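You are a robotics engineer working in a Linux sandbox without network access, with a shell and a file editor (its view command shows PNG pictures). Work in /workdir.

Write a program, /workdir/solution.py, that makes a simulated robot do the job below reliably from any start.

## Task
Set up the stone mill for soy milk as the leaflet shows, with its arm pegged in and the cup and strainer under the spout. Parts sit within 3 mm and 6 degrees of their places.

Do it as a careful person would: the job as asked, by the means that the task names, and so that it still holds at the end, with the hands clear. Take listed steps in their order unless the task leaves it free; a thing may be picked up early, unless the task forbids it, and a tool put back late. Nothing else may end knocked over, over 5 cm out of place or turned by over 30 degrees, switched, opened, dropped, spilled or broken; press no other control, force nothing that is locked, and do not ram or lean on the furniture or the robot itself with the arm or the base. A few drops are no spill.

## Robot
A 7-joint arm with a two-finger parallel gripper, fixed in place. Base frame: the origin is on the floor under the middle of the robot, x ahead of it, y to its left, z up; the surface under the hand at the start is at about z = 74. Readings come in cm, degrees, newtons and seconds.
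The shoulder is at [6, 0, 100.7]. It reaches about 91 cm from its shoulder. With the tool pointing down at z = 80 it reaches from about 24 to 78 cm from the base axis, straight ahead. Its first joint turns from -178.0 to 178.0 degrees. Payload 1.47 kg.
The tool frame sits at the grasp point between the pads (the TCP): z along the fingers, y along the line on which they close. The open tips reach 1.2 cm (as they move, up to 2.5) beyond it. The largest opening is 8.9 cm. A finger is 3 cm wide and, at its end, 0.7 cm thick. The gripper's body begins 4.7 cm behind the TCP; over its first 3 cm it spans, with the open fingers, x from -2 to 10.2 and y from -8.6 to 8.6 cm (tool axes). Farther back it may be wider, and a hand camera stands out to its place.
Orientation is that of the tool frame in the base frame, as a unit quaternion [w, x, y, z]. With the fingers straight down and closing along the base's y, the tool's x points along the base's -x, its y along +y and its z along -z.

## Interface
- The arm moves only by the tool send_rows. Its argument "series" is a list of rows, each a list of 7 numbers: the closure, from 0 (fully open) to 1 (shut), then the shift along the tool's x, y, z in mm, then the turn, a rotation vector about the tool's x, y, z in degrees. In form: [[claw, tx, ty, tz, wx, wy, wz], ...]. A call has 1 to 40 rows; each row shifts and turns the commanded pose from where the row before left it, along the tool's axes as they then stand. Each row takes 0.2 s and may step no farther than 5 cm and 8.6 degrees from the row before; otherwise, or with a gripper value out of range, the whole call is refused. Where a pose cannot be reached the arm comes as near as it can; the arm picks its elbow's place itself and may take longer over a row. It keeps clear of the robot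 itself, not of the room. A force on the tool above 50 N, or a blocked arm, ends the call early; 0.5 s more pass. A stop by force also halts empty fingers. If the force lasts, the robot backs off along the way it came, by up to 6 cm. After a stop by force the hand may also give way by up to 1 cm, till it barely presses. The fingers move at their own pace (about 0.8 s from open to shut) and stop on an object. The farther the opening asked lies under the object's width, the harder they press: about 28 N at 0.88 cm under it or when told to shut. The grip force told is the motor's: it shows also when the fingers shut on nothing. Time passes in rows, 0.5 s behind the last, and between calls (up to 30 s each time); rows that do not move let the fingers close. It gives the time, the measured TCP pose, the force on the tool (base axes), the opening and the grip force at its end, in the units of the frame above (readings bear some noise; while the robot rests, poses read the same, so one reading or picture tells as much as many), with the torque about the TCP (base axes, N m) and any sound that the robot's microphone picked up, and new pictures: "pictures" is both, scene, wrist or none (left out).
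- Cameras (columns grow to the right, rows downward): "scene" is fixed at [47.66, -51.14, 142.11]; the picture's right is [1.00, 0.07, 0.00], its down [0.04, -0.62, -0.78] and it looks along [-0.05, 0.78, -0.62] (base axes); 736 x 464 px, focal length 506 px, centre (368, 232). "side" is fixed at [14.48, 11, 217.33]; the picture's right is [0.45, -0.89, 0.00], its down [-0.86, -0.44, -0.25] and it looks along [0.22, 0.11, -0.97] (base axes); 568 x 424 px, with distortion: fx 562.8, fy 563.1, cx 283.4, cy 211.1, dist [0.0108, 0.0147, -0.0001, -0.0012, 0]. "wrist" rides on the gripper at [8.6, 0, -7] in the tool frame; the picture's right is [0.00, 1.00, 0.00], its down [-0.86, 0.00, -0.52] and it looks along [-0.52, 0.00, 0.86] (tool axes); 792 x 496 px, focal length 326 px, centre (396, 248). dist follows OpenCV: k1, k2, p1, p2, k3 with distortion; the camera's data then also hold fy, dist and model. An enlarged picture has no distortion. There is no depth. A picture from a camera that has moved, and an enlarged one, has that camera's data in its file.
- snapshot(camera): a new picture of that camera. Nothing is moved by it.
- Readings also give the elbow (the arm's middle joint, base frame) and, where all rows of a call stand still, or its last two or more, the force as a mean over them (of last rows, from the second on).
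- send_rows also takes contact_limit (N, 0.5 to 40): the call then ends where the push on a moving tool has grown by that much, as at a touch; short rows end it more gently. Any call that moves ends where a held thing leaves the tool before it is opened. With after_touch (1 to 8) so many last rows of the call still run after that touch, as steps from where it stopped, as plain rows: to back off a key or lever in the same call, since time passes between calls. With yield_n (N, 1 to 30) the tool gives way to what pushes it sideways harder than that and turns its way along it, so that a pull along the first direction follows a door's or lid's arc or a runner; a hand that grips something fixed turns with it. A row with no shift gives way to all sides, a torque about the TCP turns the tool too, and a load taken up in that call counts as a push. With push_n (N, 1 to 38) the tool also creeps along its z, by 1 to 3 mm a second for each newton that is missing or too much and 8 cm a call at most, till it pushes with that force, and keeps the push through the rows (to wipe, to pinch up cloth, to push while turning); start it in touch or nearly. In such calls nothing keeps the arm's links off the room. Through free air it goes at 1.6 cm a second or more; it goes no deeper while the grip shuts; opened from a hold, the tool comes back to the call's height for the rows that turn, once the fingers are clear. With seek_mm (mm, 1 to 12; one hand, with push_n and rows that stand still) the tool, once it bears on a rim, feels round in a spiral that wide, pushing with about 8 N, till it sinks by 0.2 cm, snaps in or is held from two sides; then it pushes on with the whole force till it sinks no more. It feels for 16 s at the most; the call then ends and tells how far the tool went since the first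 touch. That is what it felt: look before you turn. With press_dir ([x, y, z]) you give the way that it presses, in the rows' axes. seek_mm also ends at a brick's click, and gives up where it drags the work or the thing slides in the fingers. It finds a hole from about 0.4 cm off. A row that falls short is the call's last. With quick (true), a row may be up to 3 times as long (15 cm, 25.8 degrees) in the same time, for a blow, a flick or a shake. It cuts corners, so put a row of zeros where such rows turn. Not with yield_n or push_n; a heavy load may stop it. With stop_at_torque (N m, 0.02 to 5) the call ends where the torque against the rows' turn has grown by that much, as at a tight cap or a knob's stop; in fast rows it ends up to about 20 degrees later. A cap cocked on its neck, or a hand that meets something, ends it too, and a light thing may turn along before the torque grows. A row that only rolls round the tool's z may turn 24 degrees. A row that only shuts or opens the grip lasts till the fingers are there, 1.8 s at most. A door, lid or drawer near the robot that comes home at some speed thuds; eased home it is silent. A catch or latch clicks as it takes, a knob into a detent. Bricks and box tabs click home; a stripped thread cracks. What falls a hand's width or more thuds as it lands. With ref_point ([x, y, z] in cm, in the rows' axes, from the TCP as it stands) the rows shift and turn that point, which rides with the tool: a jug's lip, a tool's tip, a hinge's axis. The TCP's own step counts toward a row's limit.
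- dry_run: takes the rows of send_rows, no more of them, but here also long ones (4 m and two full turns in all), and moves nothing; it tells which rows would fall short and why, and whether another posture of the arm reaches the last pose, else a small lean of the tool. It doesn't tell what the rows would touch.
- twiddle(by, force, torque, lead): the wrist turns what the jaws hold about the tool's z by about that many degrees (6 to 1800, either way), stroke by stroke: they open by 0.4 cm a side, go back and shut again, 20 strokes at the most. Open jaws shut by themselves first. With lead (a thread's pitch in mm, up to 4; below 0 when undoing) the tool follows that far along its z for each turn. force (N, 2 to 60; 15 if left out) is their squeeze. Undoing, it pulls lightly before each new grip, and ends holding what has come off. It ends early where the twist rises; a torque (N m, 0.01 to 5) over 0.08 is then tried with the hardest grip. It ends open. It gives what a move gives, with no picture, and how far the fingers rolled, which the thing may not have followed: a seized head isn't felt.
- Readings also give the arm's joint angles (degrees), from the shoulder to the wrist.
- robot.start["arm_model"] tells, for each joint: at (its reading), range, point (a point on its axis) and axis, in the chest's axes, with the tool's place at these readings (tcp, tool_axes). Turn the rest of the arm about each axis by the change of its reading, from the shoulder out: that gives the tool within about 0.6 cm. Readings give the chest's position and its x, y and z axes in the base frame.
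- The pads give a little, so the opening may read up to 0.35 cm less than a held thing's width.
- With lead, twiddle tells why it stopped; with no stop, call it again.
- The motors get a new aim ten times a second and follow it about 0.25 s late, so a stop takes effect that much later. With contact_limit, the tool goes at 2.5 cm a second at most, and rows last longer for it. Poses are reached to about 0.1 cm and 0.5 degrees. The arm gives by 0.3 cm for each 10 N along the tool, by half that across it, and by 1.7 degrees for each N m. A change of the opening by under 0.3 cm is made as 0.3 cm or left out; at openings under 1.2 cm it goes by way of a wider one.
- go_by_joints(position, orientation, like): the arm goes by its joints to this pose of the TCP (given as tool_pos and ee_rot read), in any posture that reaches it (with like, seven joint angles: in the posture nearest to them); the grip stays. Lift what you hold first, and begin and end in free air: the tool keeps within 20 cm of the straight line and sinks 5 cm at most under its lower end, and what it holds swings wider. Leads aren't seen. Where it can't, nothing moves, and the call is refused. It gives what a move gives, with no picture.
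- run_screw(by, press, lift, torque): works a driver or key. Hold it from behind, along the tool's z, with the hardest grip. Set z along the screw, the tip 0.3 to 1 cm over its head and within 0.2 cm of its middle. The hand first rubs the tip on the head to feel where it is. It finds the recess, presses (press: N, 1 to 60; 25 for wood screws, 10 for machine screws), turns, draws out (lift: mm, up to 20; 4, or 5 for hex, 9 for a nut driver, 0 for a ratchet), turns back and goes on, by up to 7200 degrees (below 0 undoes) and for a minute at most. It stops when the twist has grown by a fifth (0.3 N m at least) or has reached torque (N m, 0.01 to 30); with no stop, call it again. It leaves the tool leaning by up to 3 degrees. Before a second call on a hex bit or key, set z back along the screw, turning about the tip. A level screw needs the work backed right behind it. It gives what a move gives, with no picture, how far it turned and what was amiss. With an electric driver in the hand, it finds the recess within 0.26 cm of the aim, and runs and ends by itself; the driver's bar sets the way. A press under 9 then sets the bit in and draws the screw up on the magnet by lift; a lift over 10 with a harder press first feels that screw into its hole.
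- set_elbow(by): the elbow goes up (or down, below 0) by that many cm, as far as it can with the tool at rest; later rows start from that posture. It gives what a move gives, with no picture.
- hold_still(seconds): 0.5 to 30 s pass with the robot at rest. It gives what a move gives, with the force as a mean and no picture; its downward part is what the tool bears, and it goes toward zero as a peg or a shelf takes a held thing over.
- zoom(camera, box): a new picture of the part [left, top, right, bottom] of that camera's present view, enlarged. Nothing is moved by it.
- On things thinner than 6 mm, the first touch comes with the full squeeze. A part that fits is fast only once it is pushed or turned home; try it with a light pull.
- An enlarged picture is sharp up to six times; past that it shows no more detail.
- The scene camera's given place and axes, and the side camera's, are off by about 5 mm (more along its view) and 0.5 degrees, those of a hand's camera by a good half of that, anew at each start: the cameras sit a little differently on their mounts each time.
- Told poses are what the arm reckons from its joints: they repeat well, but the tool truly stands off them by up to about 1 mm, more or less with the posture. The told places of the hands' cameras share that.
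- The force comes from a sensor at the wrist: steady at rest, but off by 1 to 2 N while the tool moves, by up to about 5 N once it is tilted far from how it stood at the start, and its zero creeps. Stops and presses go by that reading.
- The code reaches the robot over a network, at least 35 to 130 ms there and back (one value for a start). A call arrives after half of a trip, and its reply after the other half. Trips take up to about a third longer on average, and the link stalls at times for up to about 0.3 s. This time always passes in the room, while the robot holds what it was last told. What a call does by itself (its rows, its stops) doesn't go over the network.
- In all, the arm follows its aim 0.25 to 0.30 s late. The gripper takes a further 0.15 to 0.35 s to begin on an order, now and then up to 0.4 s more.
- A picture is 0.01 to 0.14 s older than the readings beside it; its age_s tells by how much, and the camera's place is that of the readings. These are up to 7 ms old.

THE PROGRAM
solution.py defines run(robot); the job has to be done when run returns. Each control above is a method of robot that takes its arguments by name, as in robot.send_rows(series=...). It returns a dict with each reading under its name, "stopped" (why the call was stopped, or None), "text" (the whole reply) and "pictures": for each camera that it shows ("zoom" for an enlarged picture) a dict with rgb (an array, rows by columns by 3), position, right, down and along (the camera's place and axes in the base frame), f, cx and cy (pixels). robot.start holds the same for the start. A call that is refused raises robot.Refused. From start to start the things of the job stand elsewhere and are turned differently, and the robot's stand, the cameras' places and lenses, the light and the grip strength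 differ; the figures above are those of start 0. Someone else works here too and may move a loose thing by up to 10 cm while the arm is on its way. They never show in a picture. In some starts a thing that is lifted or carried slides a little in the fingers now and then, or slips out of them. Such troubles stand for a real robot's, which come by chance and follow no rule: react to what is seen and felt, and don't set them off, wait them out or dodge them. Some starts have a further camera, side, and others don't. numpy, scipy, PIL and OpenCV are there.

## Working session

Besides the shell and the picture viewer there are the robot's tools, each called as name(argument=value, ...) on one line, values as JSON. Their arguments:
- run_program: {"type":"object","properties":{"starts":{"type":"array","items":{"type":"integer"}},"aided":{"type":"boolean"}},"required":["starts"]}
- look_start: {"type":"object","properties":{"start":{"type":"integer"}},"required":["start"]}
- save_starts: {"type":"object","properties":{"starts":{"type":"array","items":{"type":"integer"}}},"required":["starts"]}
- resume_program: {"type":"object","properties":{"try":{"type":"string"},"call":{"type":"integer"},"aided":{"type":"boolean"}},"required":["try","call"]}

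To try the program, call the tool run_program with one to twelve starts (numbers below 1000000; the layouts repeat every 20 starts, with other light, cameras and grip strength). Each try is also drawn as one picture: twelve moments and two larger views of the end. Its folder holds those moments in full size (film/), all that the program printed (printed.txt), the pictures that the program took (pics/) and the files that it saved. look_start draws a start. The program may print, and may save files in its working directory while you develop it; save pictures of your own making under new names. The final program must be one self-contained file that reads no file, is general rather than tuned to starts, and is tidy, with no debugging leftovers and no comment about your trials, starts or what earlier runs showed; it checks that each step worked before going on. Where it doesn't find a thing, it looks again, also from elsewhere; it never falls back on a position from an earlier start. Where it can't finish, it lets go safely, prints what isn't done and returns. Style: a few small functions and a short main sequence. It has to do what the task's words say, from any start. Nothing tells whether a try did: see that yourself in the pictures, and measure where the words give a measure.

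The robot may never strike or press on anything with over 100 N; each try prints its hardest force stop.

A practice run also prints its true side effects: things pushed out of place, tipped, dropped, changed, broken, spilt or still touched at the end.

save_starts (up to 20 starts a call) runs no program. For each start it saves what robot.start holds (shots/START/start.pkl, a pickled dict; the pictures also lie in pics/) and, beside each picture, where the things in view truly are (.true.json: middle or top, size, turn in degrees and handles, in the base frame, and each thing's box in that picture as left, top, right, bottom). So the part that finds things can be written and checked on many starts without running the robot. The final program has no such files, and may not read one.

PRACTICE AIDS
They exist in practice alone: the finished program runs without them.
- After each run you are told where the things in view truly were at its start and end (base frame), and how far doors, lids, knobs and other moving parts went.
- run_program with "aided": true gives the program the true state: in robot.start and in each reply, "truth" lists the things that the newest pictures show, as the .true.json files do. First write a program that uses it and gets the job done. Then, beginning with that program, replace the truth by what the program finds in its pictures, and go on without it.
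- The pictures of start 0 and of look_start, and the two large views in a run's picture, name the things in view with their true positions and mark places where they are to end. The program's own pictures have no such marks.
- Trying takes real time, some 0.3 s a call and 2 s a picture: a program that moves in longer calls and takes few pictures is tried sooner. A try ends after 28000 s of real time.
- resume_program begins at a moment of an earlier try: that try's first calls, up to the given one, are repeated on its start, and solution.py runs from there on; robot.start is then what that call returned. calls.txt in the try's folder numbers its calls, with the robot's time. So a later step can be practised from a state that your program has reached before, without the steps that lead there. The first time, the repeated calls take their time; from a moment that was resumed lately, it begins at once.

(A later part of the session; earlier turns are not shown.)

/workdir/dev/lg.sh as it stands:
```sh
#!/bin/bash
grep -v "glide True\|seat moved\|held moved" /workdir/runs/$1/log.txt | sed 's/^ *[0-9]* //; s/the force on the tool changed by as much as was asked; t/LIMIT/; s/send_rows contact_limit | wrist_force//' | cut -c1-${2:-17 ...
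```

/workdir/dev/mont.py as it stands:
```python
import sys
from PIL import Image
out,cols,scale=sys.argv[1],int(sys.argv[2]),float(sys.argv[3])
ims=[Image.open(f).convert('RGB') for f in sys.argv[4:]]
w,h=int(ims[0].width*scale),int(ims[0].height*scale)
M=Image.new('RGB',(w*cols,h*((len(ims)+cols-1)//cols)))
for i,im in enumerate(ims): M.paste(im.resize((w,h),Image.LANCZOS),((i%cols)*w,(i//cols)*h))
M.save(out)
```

```bash
cd /workdir && cat src/c_vision.py src/e_arm.py src/g_rig.py
```

```text
# ---------------------------------------------------------------- measuring in pictures

SURE = 0.9
LEVEL, NEAR = (3, 3, 0.02, 0.001, 0.001, 0.1), (0.1, 0.1, 0.1, 0.03, 0.03, 0.03)


class View:
    """A picture with its camera, and the hand if it is the wrist's."""

    def __init__(self, picture, mounting=np.eye(4), width=None, white=(0, 0)):
        self.told = rigid(pose(picture["position"], np.c_[picture["right"], picture["down"], picture["along"]]))
        self.f, self.centre = picture["f"], np.array([picture["cx"], picture["cy"]]) - 0.5
        self.size = np.array(picture["rgb"].shape[1::-1])
        self.logs = cv2.GaussianBlur(np.log(picture["rgb"].astype(np.float32) + 12), (0, 0), 0.8)
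        self.white, self.tool = white, self.told @ inverse(MOUNT)
        self.hand = [] if width is None else [Body(hand_shape(round(width, 1)), self.tool)]
        self.mount(mounting)

    def mount(self, mounting):
        """Corrects the camera's told pose by the way it really sits."""
        self.camera = self.told @ mounting
        self.back, self.eye = inverse(self.camera), self.camera[:3, 3]

    def project(self, points):
        p = apply(self.back, points)
        return self.centre + self.f * p[..., :2] / np.maximum(p[..., 2:], 1e-3)

    def unproject(self, pixels, depth):
        return apply(self.camera, depth * np.c_[(pixels - self.centre) / self.f, np.ones(len(pixels))])

    def chroma(self, pixels):
        logs = sample(self.logs, pixels)
        return logs[..., ::2] - logs[..., 1:2] - self.white

    def scale(self, point):
        """Pixels to a cm at that point."""
        return self.f / max(apply(self.back, point)[2], 1)

    def shows(self, points, bodies=()):
        """Which points are in the picture and not behind the hand or one of the bodies."""
        seen = (abs(self.project(points) - self.size / 2) < self.size / 2 - 4).all(1)
        for body in [*bodies, *self.hand]:
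            seen[seen] = ~body.hides(points[seen], self.eye)
        return seen

    def visible_edges(self, body, others):
        edges = body.edges(self.eye)
        return edges[self.shows(edges[:, :3], [body, *others])]

    def profiles(self, edges, reach):
        """Looks across each model edge, reach pixels either way: its normal, and where and how strong edges are."""
        at = self.project(edges[:, :3])
        along = unit(self.project(edges[:, :3] + 0.01 * edges[:, 3:]) - at)
        across = along[:, ::-1] * (-1, 1)
        steps = np.arange(-reach - 2, reach + 3)
        lines = at[:, None] + across[:, None] * steps[:, None]
        profile = sum(sample(self.logs, lines + k * along[:, None]) for k in (-3, -1.5, 0, 1.5, 3)) / 5
        slope = np.linalg.norm(profile[:, 2:] - profile[:, :-2], axis=2) / 2
        before, here, after = slope[:, :-2], slope[:, 1:-1], slope[:, 2:]
        strength = here ** 2 / (here ** 2 + 0.04 ** 2) * ((here >= after) & (here > before) & (here > 0.012))
        offsets = steps[2:-2] + np.clip(0.5 * (before - after) / (before - 2 * here + after - 1e-9), -0.5, 0.5)
        return across, offsets, strength

    def match(self, edges, blur):
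        """Pairs model edges with the picture's, after a vote on their common shift: normals, offsets and weights."""
        reach = int(3 * blur) + 2
        across, offsets, strength = self.profiles(edges, reach)
        shifts = np.mgrid[-2:2:17j, -2:2:17j].reshape(2, -1)
        shifts = shifts[:, np.hypot(*shifts) <= 2]
        expected = blur * across @ shifts
        smooth = cv2.GaussianBlur(strength, (2 * reach + 1, 1), 0.5 + blur / 6)
        votes = np.take_along_axis(smooth, np.round(expected).astype(int) + reach, 1).sum(0)
        expected = expected[:, [(votes * bell(np.hypot(*shifts), 3)).argmax()]]
        weights = strength * bell(offsets - expected, 0.5 + blur / 2)
        best = np.arange(len(edges)), weights.argmax(1)
        return across, offsets[best], weights[best]


def bell(x, width):
    return np.exp(-0.5 * (x / width) ** 2)


def sample(image, pixels):
    pixels = pixels.astype(np.float32)
    return cv2.remap(image, pixels[..., 0], pixels[..., 1], cv2.INTER_LINEAR, borderMode=cv2.BORDER_REPLICATE)


def edge_equations(body, view, others, tolerance):
    """A row for each edge point: how it moves with the body (6) and with the camera (6), its miss, its weight."""
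    edges = view.visible_edges(body, others)
    if len(edges) < 5:
        return np.zeros((0, 14))
    blur = max(tolerance * view.scale(body.centre), 1)
    across, offsets, weights = view.match(edges, blur)
    points = edges[:, :3]
    pull = np.stack([((view.project(points + 1e-3 * axis) - view.project(points)) * across).sum(1) / 1e-3
                     for axis in (X, Y, Z)], 1)
    R, C = body.pose[:3, :3], view.camera[:3, :3]
    rows = np.c_[pull @ R, np.cross(points - body.pose[:3, 3], pull) @ R,
                 -pull @ C, -np.cross(points - view.eye, pull) @ C, offsets]
    return np.c_[rows / (0.5 + blur / 2), weights]


def robust_step(rows, strayed, doubt):
    """The step that explains most of the misses, held back by how far the unknowns have strayed already."""
    A, misses, weights = rows[:, :len(doubt)], rows[:, 12], 0.1 * rows[:, 13]
    trust, firm = weights, 1 / np.square(doubt)
    for _ in range(5):
        step = np.linalg.solve(A.T * trust @ A + np.diag(firm), A.T * trust @ misses - firm * strayed)
        trust = weights / (1 + (misses - A @ step) ** 2) ** 2
    return step


def fit(body, views, others, tolerances, doubt=(1, 1, 1, 0.3, 0.3, 0.3)):
    """Moves a body onto its edges in the views; doubt is how far (cm, radians) it may be from where it was put."""
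    first = body
    for tolerance in tolerances:
        rows = np.vstack([edge_equations(body, view, others, tolerance) for view in views])
        body = Body(body.shape, body.pose @ small_move(robust_step(rows, as_step(first.back @ body.pose), doubt)))
    return body


def edge_support(body, views, others, tolerance=0.04, power=0.5):
    """How well the views bear out the body's edges, counted up by a power of the share of them that shows."""
    support, usual = [0.0], 0.6 * len(views) * len(body.shape.creases)
    for view in views:
        edges = view.visible_edges(body, others)
        if len(edges):
            blur = max(tolerance * view.scale(body.centre), 0.8)
            _, offsets, strength = view.profiles(edges, int(2 * blur) + 1)
            support += list((strength * bell(offsets, blur)).max(1))
    return np.mean(support) * (len(support) / usual) ** power


def best_heading(body, views, others):
    """The body turned a little about its z, to where its edges are borne out best."""
    turned = [Body(body.shape, body.pose @ turn(Z, degrees)) for degrees in np.arange(-7, 7.1, 0.7)]
    return max(turned, key=lambda rival: edge_support(rival, views, others, 0.1))


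def calibrate(basin, views):
    """Fits the level basin together with the way that the wrist camera sits on its mount."""
    first, mounting = basin, np.eye(4)
    doubt = (9, 9, 0.03, 1e-3, 1e-3, 9, 0.4, 0.4, 0.4, 0.01, 0.01, 0.01)
    for tolerances in np.geomspace(0.6, 0.08, 9), np.geomspace(0.2, 0.04, 9):
        basin = best_heading(basin, views, [])
        for tolerance in tolerances:
            rows = np.vstack([edge_equations(basin, view, [], tolerance) for view in views])
            step = robust_step(rows, np.r_[as_step(first.back @ basin.pose), as_step(mounting)], doubt)
            basin, mounting = Body(basin.shape, basin.pose @ small_move(step[:6])), mounting @ small_move(step[6:])
            for view in views:
                view.mount(mounting)
    return basin, mounting


# ---------------------------------------------------------------- the arm's joints

class Arm:
    """Kinematics for planning; every method takes many postures (in radians) at once."""

    def __init__(self, start):
        model = start["arm_model"]
        chest = rigid(pose(start["chest position"], np.transpose(start["chest axes"])))
        self.at = np.radians(model["at"])
        self.low, self.high = np.radians(model["range"]).T
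        self.low[5] = 0  # The wrist bends one way only, so that it never flips with a load.
        self.points, self.axes = apply(chest, model["point"]), unit(model["axis"] @ chest[:3, :3].T)
        self.tool = chest @ rigid(pose(model["tcp"], np.transpose(model["tool_axes"])))
        self.shoulder = self.points[0]

    def chain(self, postures):
        """The joints' points and axes, and the tool's pose."""
        T = np.tile(np.eye(4), (len(postures), 1, 1))
        points, axes = [], []
        for point, axis, change in zip(self.points, self.axes, (postures - self.at).T):
            points.append(T[:, :3, :3] @ point + T[:, :3, 3])
            axes.append(T[:, :3, :3] @ axis)
            joint = np.tile(np.eye(4), (len(postures), 1, 1))
            joint[:, :3, :3] = Rotation.from_rotvec(np.outer(change, axis)).as_matrix()
            joint[:, :3, 3] = point - joint[:, :3, :3] @ point
            T = T @ joint
        return np.stack(points, 1), np.stack(axes, 1), T @ self.tool

    def links(self, postures):
        """Points along the middle of the arm, from the elbow to the hand."""
        points, _, tool = self.chain(postures)
        ends = np.concatenate([points[:, [3, 5]], apply(tool, [(0, 0, -25), (0, 0, -21)])], 1)
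        return np.concatenate([ends[:, :-1] + share * np.diff(ends, axis=1) for share in np.linspace(0, 1, 6)], 1)

    def solve(self, targets, postures, rounds=30):
        """Postures near the given ones that reach the targets with the elbow up, and how awkward each is."""
        for left in range(rounds, -1, -1):
            points, axes, tool = self.chain(postures)
            miss = np.c_[(targets[:, :3, 3] - tool[:, :3, 3]) / 30,
                         Rotation.from_matrix(targets[:, :3, :3] @ tool[:, :3, :3].transpose(0, 2, 1)).as_rotvec()]
            J = np.concatenate([np.cross(axes, tool[:, None, :3, 3] - points) / 30, axes], 2).transpose(0, 2, 1)
            if left:
                inverted = np.linalg.solve(J @ J.transpose(0, 2, 1) + 1e-3 * np.eye(6), J).transpose(0, 2, 1)
                ease = np.clip(postures, self.low + 0.5, self.high - 0.5) - postures
                ease[:, 2] -= 0.3 * postures[:, 2]
                ease *= 0.5 * (left > 6)
                step = ease + (inverted @ (miss - (J @ ease[..., None])[..., 0])[..., None])[..., 0]
                step /= np.maximum(1, abs(step).max(1, keepdims=True) / 0.5)
                postures = np.clip(postures + step, self.low + 0.1, self.high - 0.1)
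        room = np.minimum(postures - self.low, self.high - postures).min(1)
        agility = np.linalg.svd(J, compute_uv=False)[:, -1]
        awkward = (np.interp(room, (0.1, 0.2, 0.45), (5, 1, 0)) + 12 * np.maximum(0.2 - agility, 0)
                   + 0.5 * postures[:, 2] ** 2 + 2 * np.maximum(abs(postures[:, 4]) - 1.8, 0)
                   + 3 * np.maximum(-0.5 - postures[:, 1], 0))
        return postures, np.where(abs(miss).max(1) < 0.003, awkward, np.inf)

    def reach(self, targets, near):
        """The best posture for each target and its cost, which counts the way from the posture near."""
        wrists = [(twist, bend, roll) for twist, bend in ((0, 1.2), (1.5, 1), (-1.5, 1)) for roll in (-1.7, 1.7)]
        headings = np.arctan2(*(targets[:, :2, 3] - self.shoulder[:2]).T[::-1])
        seeds = np.array([(heading, 0.3, 0, 1.8, *wrist) for heading in headings for wrist in wrists])
        found, cost = self.solve(np.repeat(targets, len(wrists), 0), seeds)
        cost = (cost + 0.08 * abs(found - near).sum(1)).reshape(len(targets), -1)
        return found[cost.argmin(1) + len(wrists) * np.arange(len(targets))], cost.min(1)


# ---------------------------------------------------------------- the robot and what it knows

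class Trouble(Exception):
    """A step did not go as planned."""


def row_count(step, pace):
    """How many rows a step takes at so many cm, or 4 degrees, to a row."""
    return max(np.linalg.norm(step[:3]) / pace, np.linalg.norm(step[3:]) / 0.07)


class Rig:
    """The robot, with the poses of its tool given in the frame that its wrist camera tells."""

    def __init__(self, robot):
        self.robot, self.reading, self.arm = robot, robot.start, Arm(robot.start)
        self.claw, self.bias, self.mounting, self.white = 0.0, np.eye(4), np.eye(4), (0, 0)
        self.table, self.things, self.mounted, self.luck = np.eye(4), {}, set(), 0.0
        self.held = self.held_name = self.grasp = self.taken_from = self.dropped = None
        self.random = np.random.default_rng(0)

    def told(self):
        w, x, y, z = self.reading["ee_rot"]
        return pose(self.reading["tool_pos"], Rotation.from_quat([x, y, z, w]).as_matrix())

    def tool(self):
        return self.told() @ self.bias

    def down(self):
        """Straight down, in the tool's axes."""
        return (-self.tool()[2, :3]).tolist()

    def posture(self):
        return np.radians(self.reading["joint angles"])

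    def others(self, *names):
        return [body for name, body in self.things.items() if name not in names]

    def noise(self, count):
        """Added to costs, so that a step that has failed is tried another way."""
        return self.luck * self.random.random(count)

    def note(self, reading):
        """Takes in a reply; says whether its call ran to the end, and raises if the fingers have lost their load."""
        self.reading = self.robot.hold_still(seconds=0.5) if self.held and reading["stopped"] else reading
        if self.held and self.reading["grip_width"] < 0.3:
            self.dropped = self.held_name
            self.unload()
            raise Trouble("it has slipped out")
        return not reading["stopped"]

    def unload(self):
        """Takes the held part to be where the fingers leave it or, if it was dropped, to lie right below that."""
        T = self.tool() @ self.held.pose
        if self.dropped == self.held_name:
            T = shift(z=Relief(self.table, self.others()).rise(apply(T, self.held.shape.creases[:, :3]), 0.45)) @ T
        self.things[self.held_name], self.held = Body(self.held.shape, T), None

    def is_at(self, target, slack):
        """Whether the tool, and all within 10 cm of it, is within about so many cm of the target."""
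        return np.linalg.norm(as_step(inverse(self.tool()) @ target) * (1, 1, 1, 10, 10, 10)) < slack

    def send(self, steps, **options):
        """Runs steps (cm, radians, in the tool's axes); says whether they all ran."""
        rows = [[self.claw, *map(float, 10 * step[:3]), *map(float, np.degrees(step[3:]))] for step in steps]
        return all(self.note(self.robot.send_rows(series=rows[k:k + 40], **options)) for k in range(0, len(rows), 40))

    def follow(self, poses, **options):
        return self.send([as_step(inverse(a) @ b) for a, b in zip(poses, poses[1:])], **options)

    def glide(self, target, pace=1.5, **options):
        """Goes straight to the target, at most pace cm to a row."""
        whole = as_step(inverse(self.tool()) @ target)
        count = int(row_count(whole, pace)) + 1
        return self.follow([small_move(whole * k / count) for k in range(count + 1)], **options)

    def grip(self, width):
        self.claw = float(np.clip(1 - width / OPENING, 0, 1))
        self.send([np.zeros(6)])

    def creep(self, posture):
        """Takes the tool by slow rows along the way that the joints would, so that a load is never flung."""
        tools = self.arm.chain(np.linspace(self.posture(), posture, 11))[2]
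        rows = 10 * max(row_count(as_step(inverse(a) @ b), 1) for a, b in zip(tools, tools[1:]))
        return self.follow(self.arm.chain(np.linspace(self.posture(), posture, int(rows) + 2))[2])

    def swing(self, posture):
        """Goes to a posture: by the joints, unless there is a load or that is refused."""
        with suppress(self.robot.Refused):
            if not self.held:
                tool = self.arm.chain(posture[None])[2][0]
                x, y, z, w = Rotation.from_matrix(tool[:3, :3]).as_quat().tolist()
                return self.note(self.robot.go_by_joints(position=tool[:3, 3].tolist(), orientation=[w, x, y, z],
                                                         like=np.degrees(posture).tolist()))
        return self.creep(posture)

    def picture(self, centre, radius):
        """A wrist picture of what lies within the radius of the centre."""
        self.note(self.robot.hold_still(seconds=0.5))
        lens, size = self.robot.start["pictures"]["wrist"], np.array([792, 496])
        p = apply(inverse(self.tool() @ MOUNT @ self.mounting), centre)
        depth = max(p[2], 1)
        half = size / 2 * np.clip(lens["f"] * radius * np.linalg.norm(p) / depth ** 2 / 248, 0.2, 1)
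        middle = np.clip((lens["cx"], lens["cy"]) + lens["f"] * p[:2] / depth, half, size - half)
        box = np.clip([middle - half, middle + half], 0, size).ravel().tolist()
        picture = self.robot.zoom(camera="wrist", box=box)["pictures"]["zoom"]
        view = View(picture, self.mounting, self.reading["grip_width"], self.white)
        view.hand += [Body(self.held.shape, view.tool @ self.held.pose)] if self.held else []
        self.bias = inverse(self.told()) @ view.tool
        return view


def clearance_rise(rig, relief, tools, margins=(1.5, 2.5)):
    """How far each tool pose must rise for the hand and its load to travel."""
    rise = relief.hand_rise(tools, rig.reading["grip_width"], np.inf, margins)
    if rig.held:
        rise = np.maximum(rise, relief.rise(apply(tools @ rig.held.pose, rig.held.shape.creases[::3, :3]), margins[0]))
    return rise


def relief_of(rig):
    """The room as far as it is known; till then, whatever stands on the table is taken to be tall."""
    return Relief(rig.table, rig.others(), TABLE if "leaflet" in rig.things else TALLEST)


def route_to(rig, relief, goal):
    """The lowest series of postures by which the arm gets to the goal posture clear of everything."""
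    ends = np.array([rig.posture(), goal])
    tools = rig.arm.chain(ends)[2]
    outward = (tools[:, :3, 3] - rig.arm.shoulder) * (1, 1, 0)
    for drift, level in product((0, (outward - 45 * unit(outward)) / 60), (0, 3, 6, 10, 15, 20, 27, 35)):
        raised, lifts = tools.copy(), np.maximum(tools[:, 2, 3].min() + level - tools[:, 2, 3], 0)
        raised[:, :3, 3] += lifts[:, None] * (Z - drift)
        corners = [ends[0], *rig.arm.solve(raised, ends, 6)[0][lifts > 0], goal]
        legs = [(a, b, abs(b - a).max()) for a, b in zip(corners, corners[1:])]
        path = np.vstack([np.linspace(a, b, int(span / 0.015) + 2) for a, b, span in legs])
        hand = clearance_rise(rig, relief, rig.arm.chain(path)[2], (1.05, 1.8))
        if max(hand.max(), relief.rise(rig.arm.links(path), 7.5).max()) < 0:
            return [posture for a, b, span in legs for posture in np.linspace(a, b, int(span / 0.9) + 2)[1:]]
    raise Trouble("no free way")


def lift_clear(rig, relief):
    rise = clearance_rise(rig, relief, rig.tool()[None])[0]
    if rise > 0:
        rig.glide(shift(z=min(rise + 0.5, 2)) @ rig.tool(), 0.5)
    if rise > 1.5:
        rig.glide(shift(z=min(rise - 1.5, 25)) @ rig.tool(), contact_limit=15)


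def travel(rig, target):
    """Takes the tool up out of wherever it is, across, and down to the target."""
    relief = relief_of(rig)
    posture, cost = rig.arm.reach(target[None], rig.posture())
    if not np.isfinite(cost[0]):
        raise Trouble("out of reach")
    lift_clear(rig, relief)
    above = shift(z=np.clip(clearance_rise(rig, relief, target[None])[0] + 0.5, 0, 25)) @ target
    for posture in route_to(rig, relief, rig.arm.solve(above[None], posture, 6)[0][0]):
        if not rig.swing(posture):
            raise Trouble("the arm was stopped on its way")
    if above[2, 3] > target[2, 3] + 0.1:
        rig.glide(target, contact_limit=8)
    if not rig.is_at(target, 1.2):
        raise Trouble("the tool did not get there")
```

```bash
cd /workdir && cat dev/lib.py dev/mock.py dev/f.sh dev/res.sh dev/brief.sh; ls dev
```

```text
import os,sys,glob,pickle,json,time
os.environ['OMP_NUM_THREADS']='1'; os.environ['OPENBLAS_NUM_THREADS']='1'
from PIL import Image
def load(upto='z'):
    src=''.join(open(f).read() for f in sorted(glob.glob('/workdir/src/*.py')) if os.path.basename(f)[0]<=upto)
    open('/tmp/_src.py','w').write(src)
    return compile(src,'/tmp/_src.py','exec')
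def start_of(i): return pickle.load(open(f'/workdir/shots/{i}/start.pkl','rb'))
SHORT={'stone mill basin':'basin','brass pivot':'pivot','top millstone':'stone','mill arm':'arm','locking peg':'peg','mill handle':'handle','bean hopper':'hopper','soy milk cup':'cup','pulp strainer':'strainer','bamboo spout':'spout'}
def truth_of(i):
    T={}
    for f in glob.glob(f'/workdir/shots/{i}/pics/*.true.json'):
        for t in json.load(open(f))['things']:
            n=SHORT.get(t['name'],t['name'])
            if 'green' in n: n='left' if t['centre'][2]>74.8 else 'right'
            if 'leaflet' in n: n='leaflet'
            T[n]=t
    return T
def grid(ims,cols,out,size=None,labels=None):
    import cv2,numpy as np
    ims=[np.ascontiguousarray(cv2.resize(i,size,interpolation=cv2.INTER_AREA) if size else i) for i in ims]
    if labels:
        for i,l in zip(ims,labels): cv2.putText(i,str(l),(3,14),0,.5,(255,255,0),1,cv2.LINE_AA)
    while len(ims)%cols: ims.append(ims[0]*0)
    Image.fromarray(np.vstack([np.hstack(ims[i:i+cols]) for i in range(0,len(ims),cols)])).save(out)
def survey_of(i): return pickle.load(open(glob.glob(f'/workdir/runs/00[78]_start{i}/survey.pkl')[0],'rb'))
DEV='''
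def overlay(view,rgb,bodies,others=(),col=(255,0,255)):
    im=(255*(rgb/255.)**.7).astype(np.uint8).copy()
    for b in bodies:
        for p in view.project(view.visible_edges(b,[o for o in others if o is not b])[:,:3]): cv2.circle(im,(int(p[0]*16),int(p[1]*16)),12,col,-1,cv2.LINE_AA,4)
    return im
def crop(view,im,body,size=160,m=1.25):
    c=view.project(body.centre); r=max(body.shape.radius*m,2)*view.scale(body.centre); k=size/(2*r)
    return cv2.warpAffine(im,np.array([[k,0,size/2-k*c[0]],[0,k,size/2-k*c[1]]]),(size,size),flags=cv2.INTER_AREA if k<1 else cv2.INTER_LINEAR)
def shot(view,rgb,body,others=(),size=160,m=1.25):
    c=view.project(body.centre); r=max(body.shape.radius*m,2)*view.scale(body.centre); k=size/(2*r)
    im=crop(view,(255*(rgb/255.)**.7).astype(np.uint8),body,size,m)
    for p in (view.project(view.visible_edges(body,[o for o in others if o is not body])[:,:3])-c)*k+size/2: cv2.circle(im,(int(p[0]*16),int(p[1]*16)),6,(255,0,255),-1,cv2.LINE_AA,4)
    return im
def from_truth(name,t):
    sh=SHAPES[name]; c=shift(*t['centre']); Y0=turn(Z,t['yaw']); out=[]
    if name=='basin': return [c@Y0@shift(-4.35,0,-5.9)]
    k=t['tilt']
    if k==0: return [c@Y0@shift(*-sh.centre)]
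    for d in range(0,360,15):
        R=turn((np.cos(np.radians(d)),np.sin(np.radians(d)),0),k)
        out.append(c@turn(Z,t['yaw']-np.degrees(np.arctan2(R[1,0],R[0,0])) if k<60 or k>120 else 0)@R@shift(*-sh.centre))
    return out
'''
DEV+='''
def load_v(path):
    d=pickle.load(open(path,'rb')); V=[]
    for pic,w in d['views']:
        pic=dict(pic,rgb=cv2.imdecode(pic['rgb'],1)); v=View(pic,d['mounting'],w,d['white']); v.rgb=pic['rgb']; V.append(v)
    return Body(SHAPES[d['name']],d['pose']),V,[Body(SHAPES[n],T) for n,T in d['others']]
def _f(v,d=2): return '['+' '.join(f'{x:.{d}f}' for x in np.ravel(v))+']'
'''
# kinematic dry run of the whole job: python3 dev/mock.py [-v] starts...
import sys; sys.path.insert(0,'/workdir/dev')
from lib import *
exec(load('z'))
import types
V='-v' in sys.argv; args=[a for a in sys.argv[1:] if a.lstrip('-').isdigit() and a[0]!='-']
LOG=[]
def L(*a):
    LOG.append(' '.join(map(str,a)))
    if V: print(*a,flush=True)
def _f(v,d=2): return '['+' '.join(f'{x:.{d}f}' for x in np.ravel(v))+']'
class Mock:
    class Refused(Exception): pass
    def __init__(s,start):
        s.start=start; s.arm=Arm(start); s.q=np.radians(start['joint angles']); s.w=8.87; s.obj=None; s.n=0; s.swings=[]; s.short=0
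    def out(s,stopped=None):
        T=s.arm.chain(s.q[None])[2][0]; x,y,z,w=Rotation.from_matrix(T[:3,:3]).as_quat(); s.n+=1
        return {'tool_pos':T[:3,3].tolist(),'ee_rot':[w,x,y,z],'joint angles':np.degrees(s.q).tolist(),'grip_width':s.w,'stopped':stopped,'wrist_force':[0,0,0],'grip_force':28,'text':''}
    def go_by_joints(s,position,orientation,like):
        s.swings.append((s.q,np.radians(like))); s.q=np.radians(like); return s.out()
    def hold_still(s,seconds): return s.out()
    def send_rows(s,series,**o):
        T=s.arm.chain(s.q[None])[2][0]
        for k,r in enumerate(series):
            T=T@small_move(np.r_[np.array(r[1:4])/10,np.radians(r[4:])])
            if k%4==3: s.q=s.arm.solve(T[None],s.q[None],2)[0][0]
        s.w=max(8.87*(1-series[-1][0]),s.obj or 0) if series[-1][0]>0.99 else 8.87*(1-series[-1][0])
        q,c=s.arm.solve(T[None],s.q[None],6)
        if not np.isfinite(c[0]): q,c=s.arm.solve(T[None],q,6)
        if not np.isfinite(c[0]): s.short+=1; L('SHORT',_f(T[:3,3],0),_f(np.degrees(q),0))
        s.q=q[0]; return s.out()
def picture(s,centre,radius):
    C=s.tool()@MOUNT
    return types.SimpleNamespace(camera=C,eye=C[:3,3],tool=s.tool(),hand=[None]+([Body(s.held.shape,s.tool()@s.held.pose)] if s.held else []))
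Rig.picture=picture
fit=lambda body,*a,**k: body
best_fit=lambda bodies,*a:(2,bodies[0])
polish=lambda name,best,*a:best
borne_out=lambda *a,**k:True
in_sight=lambda *a:True
identified=lambda *a:True
follow_mark=lambda *a:None
survey_mill=lambda rig:None
edge_support=lambda *a,**k:1
_th=take_hold
def take_hold(rig,name,grasp,lying):
    rig.robot.obj=grasp.width; L('take',name); _th(rig,name,grasp,lying)
_lg=let_go
def let_go(rig):
    n=rig.held_name; _lg(rig); b=rig.things[n]
    if np.linalg.norm((b.centre-apply(seat_of(rig,n),b.shape.centre))[:2])<.5 if SEATS[n].on in rig.things else False:
        rig.things[n]=Body(b.shape,pose(apply(seat_of(rig,n),b.shape.centre)-b.centre)@b.pose)
    else: rig.things[n]=Body(b.shape,shift(z=.3)@b.pose); L('PARKED',n)
_dr=drag
def drag(rig,name):
    rig.robot.obj=0; r=_dr(rig,name); L('TROUBLE drag',r)
    if r: rig.things[name]=Body(SHAPES[name],pose(2*rig.tool()[:3,0])@rig.things[name].pose)
    return r
_pl=plan
def plan(rig,name,*sites):
    r=_pl(rig,name,*sites); L('plan',name,len(sites),f'{r[0]:.2f}',*((f'g {r[1].cost:.2f} w {r[1].width} gap {r[1].gap} tilt {angle((r[2][0]@r[1].tool)[:3,2],-Z):.0f} beta {angle(r[1].tool[:3,2],-Z):.0f} at',_f(r[1].tool[:3,3])) if r[1] else ())); return r
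def print(*a,**k):
    import builtins
    if a and ': ' in str(a[0]) and not k: L('TROUBLE',*a)
    else: builtins.print(*a,**k)
_ti=Trouble.__init__
Trouble.__init__=lambda s,m:(L('TROUBLE',m),None)[1]
survey_parts=lambda *a:None
def world(i):
    cal,G=pickle.load(open(f'/workdir/dev/gt{i}.pkl','rb')); Tb,F,wh=pickle.load(open(f'/workdir/dev/room{i}.pkl','rb'))
    W={n:Body(SHAPES[n],T) for n,T in (F|G).items()}
    for n in PINS:
        p=W[n].skin()[:,:3]; d=np.min([p[:,2]-74,W['rack'].distance(p)])
        if i==2 and n=='pivot': W[n]=Body(SHAPES[n],pose(-.12*W['rack'].pose[:3,1])@W[n].pose)
        if d<0 and abs(W[n].pose[2,2])<.5: W[n]=Body(SHAPES[n],shift(z=-d)@W[n].pose)
    rig=Rig(Mock(start_of(i))); rig.table=Tb; rig.things=W
    rig.reading=rig.robot.out(); return rig
if __name__=='__main__':
  for i in map(int,args):
    LOG.clear(); rig=world(i); t0=time.process_time(); res=[]
    for n in SEATS:
        k=len(LOG); ok=True
        missing=lambda rig:[] if n in rig.mounted else [n]
        try: assemble(rig)
        except Trouble: ok=False
        odd=[l[8:] if 'TROUBLE' in l else l[:12] for l in LOG[k:] if l[:4] in('TROU','PARK','SHOR')]
        cost=[l.split()[3] for l in LOG[k:] if l.startswith('plan')]
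        if odd or not ok or float(cost[0])>4: res.append(f'{n}{"" if ok else " FAILED"} {cost[:5]} {odd[:4]}')
        if not ok: break
    pickle.dump(rig.robot.swings,open(f'/tmp/swings{i}.pkl','wb'))
    print(i,f'{time.process_time()-t0:.0f}s {rig.robot.n} calls',*res,sep=' | ',flush=True)
f () 
{ 
    sed 's/^ *[0-9]* //; s/the force on the tool changed by as much as was asked; t/LIMIT/' runs/$1/log.txt | awk -v a=$2 -v b=$3 '{n=substr($1,2)+0; if(n>=a&&n<=b)print}' | cut -c1-${4:-165}
}
#!/bin/bash
# usage: res.sh rundir first_part [n parts]  -> builds a resume solution and prints the call number
cd /workdir
echo "def run(robot): k=list(SEATS).index('$2'); _resume(robot,'/workdir/runs/$1/state_$2.pkl',list(SEATS)[k:k+${3:-9}],${4:-0})" > dev/res.py
python3 dev/build.py trace res
python3 -c "import pickle;print('call',pickle.load(open('/workdir/runs/$1/state_$2.pkl','rb'))['call'])"
#!/bin/bash
for r in "$@"; do echo "#### $r"; /workdir/dev/lg.sh $r 150 | grep "TROUBLE\|seated\|False col\|seek\|REFUSED\|TRUTH\|park\|adjust\|Error\|wide\|left\|heard" | grep -v "seated \(pivot\|stone\|peg\|hopper\|cup\|strainer\|spout\|arm\) True \[0.[01]"; done
ba.py
both.sh
brief.sh
build.py
cal004.npy
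cal004.pkl
collect_main.py
colours.pkl
colours.py
ed.py
edge_stats.py
exp.py
f.sh
fit_truth.py
gt0.pkl
gt1.pkl
gt10.pkl
gt11.pkl
gt12.pkl
gt13.pkl
gt14.pkl
gt15.pkl
gt16.pkl
gt17.pkl
gt18.pkl
gt19.pkl
gt2.pkl
gt3.pkl
gt4.pkl
gt5.pkl
gt6.pkl
gt7.pkl
gt8.pkl
gt9.pkl
held_err.py
insp_stats.py
leftmat0.pkl
leftmat1.pkl
leftmat10.pkl
leftmat11.pkl
leftmat12.pkl
leftmat13.pkl
leftmat14.pkl
leftmat15.pkl
leftmat16.pkl
leftmat17.pkl
leftmat18.pkl
leftmat19.pkl
leftmat2.pkl
leftmat3.pkl
leftmat4.pkl
leftmat5.pkl
leftmat6.pkl
leftmat7.pkl
leftmat8.pkl
leftmat9.pkl
lg.sh
lib.py
lib0.py
measure.py
mix.py
mock.py
models.py
mon.sh
mont.py
old_geometry.py
parts004.pkl
res.py
res.sh
room0.pkl
room1.pkl
room10.pkl
room11.pkl
room12.pkl
room13.pkl
room14.pkl
room15.pkl
room16.pkl
room17.pkl
room18.pkl
room19.pkl
room2.pkl
room3.pkl
room4.pkl
room5.pkl
room6.pkl
room7.pkl
room8.pkl
room9.pkl
seat_stats.py
t1.py
t2.py
t3.py
t4.py
t5.py
t6.py
t7.py
t8.py
test_basin.py
test_held.py
test_held2.py
test_hole.py
test_parts.py
test_plan.py
test_room.py
test_table.py
trace.py
```

```bash
cd /workdir && ls runs/023_start696 | grep -i spout | head -40; . dev/f.sh; f 023_start696 415 470 200 | head -80
```

```text
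o429_spout.jpg
o433_spout.jpg
o440_spout.jpg
o462_spout.jpg
o467_spout.jpg
o470_spout.jpg
o474_spout.jpg
o479_spout.jpg
o493_spout.jpg
o503_spout.jpg
o507_spout.jpg
o511_spout.jpg
o522_spout.jpg
o531_spout.jpg
o534_spout.jpg
o537_spout.jpg
o541_spout.jpg
o546_spout.jpg
o558_spout.jpg
o569_spout.jpg
o574_spout.jpg
o580_spout.jpg
o589_spout.jpg
o600_spout.jpg
o606_spout.jpg
o612_spout.jpg
state_spout.pkl
v433_spout.pkl
v440_spout.pkl
v467_spout.pkl
v474_spout.pkl
v479_spout.pkl
v493_spout.pkl
v507_spout.pkl
v511_spout.pkl
v522_spout.pkl
v534_spout.pkl
v541_spout.pkl
v546_spout.pkl
v558_spout.pkl
c415  grip 7.4 -> 7.41 0.0 F [0.6 0.1 0.3]
c426 seen strainer True col 0.78 edge 0.86 [58.12 30.16 80.28] tilt 0.3 yaw 141.2 | truth[58.3 30.2 80.3] 0 -72.0
c426 seen cup True col 0.36 edge 0.83 [58.23 30.11 78.17] tilt 0.4 yaw -68.6 | truth[58.4 30.2 78.2] 0 51.0
c426 seat moved [0.2 -0.0 0.0]mm[0.0 -0.0 -0.0]
c426 seated strainer True [0.12 0.29]  [-0.09 -0.09 0.02]
c426 ===== spout
c433 seen spout True col 0.63 edge 0.64 [59.93 9.10 76.22] tilt 177.3 yaw -99.4 | truth[60.1 9.1 76.2] 0 -100.0
c433 plan spout 2 30.00
c433 plan spout 1 0.97 g 0.68 w 2.6 gap 0.8 tilt 3 beta 180 at [2.39 0.00 -0.35]
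c433 park spout
c433  plan spout 2 30.00
c433  plan spout 2 30.00
c433  plan spout 2 30.00
c433  plan spout 2 30.00
c433  plan spout 2 30.00
c433  plan spout 2 4.35 g 0.84 w 4.1 gap 0.8 tilt 48 beta 135 at [-0.23 0.00 -0.68]
c433  plan spout 2 30.00
c433  plan spout 2 30.00
c433  plan spout 2 30.00
c433  plan spout 2 4.26 g 0.88 w 4.1 gap 0.8 tilt 48 beta 135 at [-0.86 0.00 -0.65]
c433  plan spout 2 30.00
c433  take_hold spout
c434   grip 5.7 -> 5.66 0.1 F [0.2 0.1 0.2]
c440   seen spout True col 0.72 edge 0.71 [59.92 9.05 76.23] tilt 177.3 yaw -99.5 | truth[60.1 9.1 76.2] 0 -100.0
c441   glide True miss [-0.1 0.4 -0.2] [-0.0 -0.1 -0.0] F [0.4 -0.4 0.1]
c442   glide True miss [0.2 -0.3 0.6] [-0.0 -0.1 -0.0] F [0.5 -0.3 0.4]
c443   glide True miss [-0.0 -0.2 -0.7] [-0.0 -0.1 -0.0] F [0.3 -0.3 0.3]
c444   grip 0 -> 4.07 28.0 F [0.1 -0.4 0.3]
c444  set_down
c445   glide True miss [0.5 0.2 -0.0] [-0.1 -0.0 0.2] F [0.2 -0.5 0.3]
c448   swing off: from [25 60 7 58 -42 95 46] asked [31 65 -4 48 -33 95 -5] got [25 67 11 46 -45 100 -2] HELD
c449   swing off: from [25 67 11 46 -45 100 -2] asked [32 70 -4 39 -32 99 -52] got [26 71 14 37 -48 103 -49] HELD
c451   held moved [0.0 0.0 0.0] [0.0 0.0 0.0] w 4.07
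c452   glide True miss [0.2 0.1 0.1] [-0.2 -0.1 0.3] F [0.4 -0.7 0.1]
c453   ! send_rows contact_limit | wrist_force: [0.5, 0.0, 0.9] | stopped in row 20: LIMIT |
c454   glide False miss [-0.1 0.1 3.0] [-0.2 -0.1 0.3] F [0.5 -0.2 0.7]
c455   grip 5.7 -> 5.66 0.1 F [0.6 -0.3 0.3]
c457 glide True miss [0.3 1.0 0.6] [0.0 0.0 0.0] F [0.4 -0.3 0.2]
c467 find spout 1.39 [66.4 20.1 76.2]
c467 seen spout True col 0.93 edge 0.57 [66.36 20.14 76.22] tilt 179.5 yaw -94.5 | truth[66.5 20.2 76.2] 180 -95.0
```

```bash
cd /workdir && cat dev/trace.py dev/mix.py; ls runs/ | tr '\n' ' '
```

```text
# ---- dev tracing (not part of the final program)
import time as _t, pickle as _p, traceback as _tb
_cap=[1100]; _log=open('log.txt','w'); _t0=_t.time(); _R=[None]; _n=[0]; _depth=[0]; _last=[None]
def L(*a):
    print(f'{_t.time()-_t0:5.0f} c{_n[0]}'+' '*_depth[0],*a,file=_log,flush=True)
def _f(v,d=2): return '['+' '.join(f'{x:.{d}f}' for x in np.ravel(v))+']'
def _st(T): s=as_step(T); return _f(s[:3]*10,1)+'mm'+_f(np.degrees(s[3:]),1)
_SH={'stone mill basin':'basin','brass pivot':'pivot','top millstone':'stone','mill arm':'arm','locking peg':'peg','mill handle':'handle','bean hopper':'hopper','soy milk cup':'cup','pulp strainer':'strainer','bamboo spout':'spout'}
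_truth={}
class _Robot:
    def __init__(s,r): s.r=r; s.start=r.start; s.Refused=r.Refused; _truth.update({_SH.get(t['name'],t['name']):t for t in r.start.get('truth') or ()})
    def __getattr__(s,k):
        def call(**kw):
            _n[0]+=1
            if _n[0]>_cap[0]: raise RuntimeError('dev cap on calls')
            try: out=getattr(s.r,k)(**kw)
            except s.r.Refused as e: _n[0]-=1; L('REFUSED',k,str(e)[:200]); raise
            for t in out.get('truth') or ():
                n=_SH.get(t['name'],t['name']); o=_truth.get(n); _truth[n]=t
                if o and n in SHAPES and n!=_R[0].held_name and (np.linalg.norm(np.subtract(o['centre'],t['centre']))>.35 or abs(o['tilt']-t['tilt'])>4): L('TRUTH MOVED',n,o['centre'],o['tilt'],'->',t['centre'],t['tilt'])
            if out.get('stopped') or 'seek_mm' in kw or any(w in out.get('text','') for w in('sound','heard','click','thud')): L('!',k,*[a for a in kw if a not in('series','like','position','orientation','press_dir')],'|',*[l[:75]+' |' for l in out['text'].split('\n') if not any(l.startswith(x) for x in('clock','tool_pos','ee_rot','joint','elbow','chest','wrist_t','grip_'))])
            return out
        return call
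_View=View.__init__
def _vi(s,picture,*a,**k):
    _View(s,picture,*a,**k); s.rgb=picture['rgb']; s.pic=picture; s.call=_n[0]
View.__init__=_vi
def _save(tag,views,body,others):
    for k,v in enumerate(views):
        im=(255*(v.rgb/255.)**.7).astype(np.uint8).copy()
        for p in v.project(v.visible_edges(body,others)[:,:3]): cv2.circle(im,(int(p[0]*16),int(p[1]*16)),20,(255,0,255),-1,cv2.LINE_AA,4)
        cv2.imwrite(f'o{v.call:03d}_{tag}.jpg',im[...,::-1])
def _name(b): return [k for k,v in SHAPES.items() if v is b.shape][0]
def _wrap(name,after=None,show=lambda a:[x for x in a if isinstance(x,str)]):
    f=globals()[name]
    def g(*a,**k):
        L(name,*show(a)); _depth[0]+=1
        try: r=f(*a,**k)
        finally: _depth[0]-=1
        if after: after(r,*a)
        return r
    globals()[name]=g
_bo=borne_out
def borne_out(body,views,others):
    r=_bo(body,views,others); n=_name(body); t=_truth.get(n)
    L('seen',n,r,f'col {presence(body,views,others):.2f} edge {edge_support(body,views,others,power=0):.2f}',_f(body.centre),f'tilt {angle(body.pose[:3,2],Z):.1f} yaw {heading_of(body.pose[:3,0]):.1f}',(f"| truth{_f(t['centre'],1)} {t['tilt']} {t['yaw']}" if t else ''))
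    _save(n,views,body,others)
    _p.dump(dict(name=n,pose=body.pose,views=[(dict(v.pic,rgb=cv2.imencode('.png',v.rgb)[1]),v.hand[0].shape.width) for v in views],mounting=_R[0].mounting,white=_R[0].white,others=[(_name(b),b.pose) for b in others]),open(f'v{_n[0]:03d}_{n}.pkl','wb'))
    return r
_hs=hand_shape
def hand_shape(w): s=_hs(w); s.width=w; return s
_find=find
def find(name,*a):
    r=_find(name,*a); L('find',name,f'{r[0]:.2f}',_f(r[1].centre,1) if r[1] else None); return r
_pl=plan
def plan(rig,name,*sites):
    r=_pl(rig,name,*sites); L('plan',name,len(sites),f'{r[0]:.2f}',*((f'g {r[1].cost:.2f} w {r[1].width} gap {r[1].gap} tilt {angle((r[2][0]@r[1].tool)[:3,2],-Z):.0f} beta {angle(r[1].tool[:3,2],-Z):.0f} at',_f(r[1].tool[:3,3])) if r[1] else ())); return r
Trouble.__init__=lambda s,m:L('TROUBLE',m)
_gl=Rig.glide
def _glide(s,target,pace=1.5,**o):
    r=_gl(s,target,pace,**o)
    if pace<.55 or not r: L('glide',r,'miss',_f((s.tool()-target)[:3,3]*10,1),_f(np.degrees(as_step(s.tool()@inverse(target))[3:]),1),'F',_f(s.reading['wrist_force'],1))
    return r
Rig.glide=_glide
_gr=Rig.grip
def _grip(s,w): _gr(s,w); L('grip',round(w,2),'->',s.reading['grip_width'],s.reading['grip_force'],'F',_f(s.reading['wrist_force'],1))
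Rig.grip=_grip
_mh=measure_held
def measure_held(rig):
    a=rig.held; _mh(rig); d=rig.held.pose@a.back; L('held moved',_f((rig.held.centre-a.centre)*10,1),_f(np.degrees(as_step(d)[3:]),1),'w',rig.reading['grip_width'])
_ms=refit_bearer
def refit_bearer(rig,name,v):
    a=seat_of(rig,name); r=_ms(rig,name,v); L('seat moved',_st(inverse(a)@seat_of(rig,name))); return r
_sw=Rig.swing
def _swing(s,q):
    a=s.posture()
    try: r=_sw(s,q)
    except s.robot.Refused: L('  from',_f(np.degrees(a),0),'to',_f(np.degrees(q),0)); raise
    if abs(s.posture()-q).max()>.2: L('swing off: from',_f(np.degrees(a),0),'asked',_f(np.degrees(q),0),'got',_f(np.degrees(s.posture()),0),'HELD' if s.held else '')
    return r
Rig.swing=_swing
_is=is_seated
def is_seated(rig,name):
    r=_is(rig,name); g=misfit(rig,name)
    if g[0]<3: L('seated',name,r,_f(g),f'swivel {swivel_of(rig):.2f}' if name in('arm','handle') else '',_f(apply(inverse(seat_of(rig,name)),rig.things[name].centre)-SHAPES[name].centre))
    return r
_mo=mount
_seen=set()
def mount(rig,name):
    if name in _seen: return _mo(rig,name)
    _seen.add(name); _p.dump(dict(call=_n[0],mounted=rig.mounted,claw=rig.claw,bias=rig.bias,mounting=rig.mounting,white=rig.white,table=rig.table,things={k:b.pose for k,b in rig.things.items()},lens={k:v for k,v in rig.robot.start['pictures']['wrist'].items()},start={k:rig.robot.start[k] for k in('arm_model','chest position','chest axes')}),open(f'state_{name}.pkl','wb'))
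    L('=====',name); return _mo(rig,name)
for _k in('take_hold','adjust','square_up','insert','park','set_down','make_room','drag','slide_in','probe_in','search','survey_parts','survey_mill','recover'): _wrap(_k)
_wrap('survey_room',lambda r,rig:L('mounting',_st(rig.mounting),'basin',_f(rig.things['basin'].pose[:3,3])))
_Ri=Rig.__init__
def _ri(s,r): _Ri(s,r); _R[0]=s
Rig.__init__=_ri
_run=run
def run(robot):
    try: _run(_Robot(robot))
    except Exception: L(_tb.format_exc()); print(_tb.format_exc()[-600:])
    import resource; L('end',_R[0].reading['clock'],'cpu',round(_t.process_time()),'MB',resource.getrusage(0).ru_maxrss//1000)

def _resume(robot,path,names,dropped=0):
    st=_p.load(open(path,'rb')); robot=_Robot(robot); robot.start=dict(robot.start,**st['start'],pictures={'wrist':st['lens']}); _n[0]=st['call']
    rig=Rig(robot); rig.reading=robot.hold_still(seconds=.5)
    for k in('claw','bias','mounting','white','table','mounted'): setattr(rig,k,st[k])
    rig.things={k:Body(SHAPES[k],T) for k,T in st['things'].items()}
    if dropped:
        n=names[0]; _n[0]=dropped; rig.claw=1.; rig.held_name=rig.dropped=n; del rig.things[n]
        rig.held=Body(SHAPES[n],inverse(rig.tool())@pose(rig.tool()[:3,3]-SHAPES[n].centre-2*Z)); rig.unload()
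    try:
        global missing
        _m=missing; missing=lambda rig:[n for n in _m(rig) if n in names or list(SEATS).index(n)<list(SEATS).index(names[0])]
        assemble(rig)
        if names[-1]=='spout': survey_mill(rig); L(rig.mounted)
        stand_clear(rig)
    except Exception: L(_tb.format_exc()); print(_tb.format_exc()[-600:])
# mock on mixed layouts: python3 dev/mix.py [-v] seeds...
src=open('/workdir/dev/mock.py').read().split("if __name__=='__main__':")[0]
exec(src)
def drag(rig,name):
    rig.robot.obj=0; b=rig.things[name]; log=[]
    _fo=Rig.follow
    def fo(s,poses,**o):
        if 'push_n' in o: log.append((poses[-1]-poses[0])[:3,3]); o={}
        return _fo(s,poses,**o)
    Rig.follow=fo
    try: r=_dr(rig,name)
    finally: Rig.follow=_fo
    L('TROUBLE drag',r)
    if r: rig.things[name]=Body(SHAPES[name],pose(.7*log[0])@b.pose)
    return r
def mixed(seed):
    R=np.random.default_rng(seed)
    while True:
        e,a,b,c=R.integers(0,20,4); rig=world(e); A,B,C=world(a),world(b),world(c); W=rig.things
        for src_,mat in (A,'rack'),(B,'mat'):
            W[mat]=Body(SHAPES[mat],rig.table@inverse(C.table)@C.things[mat].pose)
            for n in HOMES[mat]: W[n]=Body(SHAPES[n],W[mat].pose@src_.things[mat].back@src_.things[n].pose)
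        W['basin']=W['basin'].turned(turn(Z,R.uniform(0,360)))
        gap=min(W['basin'].distance(W[n].skin()[:,:3]).min() for n in W if n!='basin')
        far=max(np.linalg.norm((W[n].centre-rig.arm.shoulder)[:2]) for n in SEATS)
        P=apply(inverse(rig.table),np.array([W[n].centre for n in SEATS]))
        if gap>1 and far<78 and P[:,0].min()>-51 and P[:,1].min()>-37: return rig,(e,a,b,c)
for i in map(int,args):
    LOG.clear(); rig,mix=mixed(i); t0=time.process_time(); res=[]
    for n in SEATS:
        k=len(LOG); ok=True
        missing=lambda rig:[] if n in rig.mounted else [n]
        try: assemble(rig)
        except Trouble: ok=False
        odd=[l[8:] if 'TROUBLE' in l else l[:12] for l in LOG[k:] if l[:4] in('TROU','PARK','SHOR')]
        cost=[l.split()[3] for l in LOG[k:] if l.startswith('plan')]
        if odd or not ok or float(cost[0])>6: res.append(f'{n}{"" if ok else " FAILED"} {cost[:3]} {len(odd)} {odd[:3]}')
        if not ok: break
    print(i,*mix,f'{time.process_time()-t0:.0f}s {rig.robot.n} calls',*res,sep=' | ',flush=True)
002_start0 003_start6 004_start6 005_start2 006_start2 007_start0 007_start1 007_start2 007_start3 007_start4 007_start5 007_start6 007_start7 007_start8 007_start9 008_start10 008_start11 008_start12 008_start13 008_start14 008_start15 008_start16 008_start17 008_start18 008_start19 009_start3 009_start6 010_start3 010_start6 011_start3 012_start3 013_start0 013_start1 013_start10 013_start13 013_start17 013_start2 014_start1 015_start118 015_start131 015_start22 015_start33 015_start37 015_start44 015_start65 015_start95 016_start118 016_start40 016_start41 016_start43 016_start46 016_start47 016_start48 016_start49 016_start50 017_start40 018_start102 018_start104 018_start105 018_start111 018_start112 018_start113 018_start114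 018_start116 018_start119 019_start202 019_start204 019_start205 019_start211 019_start212 019_start215 019_start216 019_start217 019_start219 020_start202 020_start301 020_start305 020_start313 020_start314 020_start318 020_start33 020_start40 020_start49 021_start220 021_start222 021_start223 021_start226 021_start228 021_start230 021_start232 021_start237 021_start239 022_start507 022_start522 022_start541 022_start565 022_start589 022_start611 022_start634 022_start655 022_start678 022_start696 023_start565 023_start634 023_start655 023_start696 
```

```bash
cd /workdir && python3 dev/mont.py /tmp/m.png 2 0.9 runs/023_start696/o429_spout.jpg runs/023_start696/o433_spout.jpg runs/023_start696/o440_spout.jpg runs/023_start696/o467_spout.jpg; grep -n "find spout" runs/023_start696/log.txt | head
```

```text
10:  145 c38  find spout 1.39 [59.9 9.1 76.1]
309: 1123 c467 find spout 1.39 [66.4 20.1 76.2]
311: 1147 c474 find spout 1.41 [66.4 20.1 76.2]
380: 1344 c534 find spout 1.15 [61.2 7.5 76.2]
382: 1373 c541 find spout 1.43 [61.2 7.6 76.2]
```

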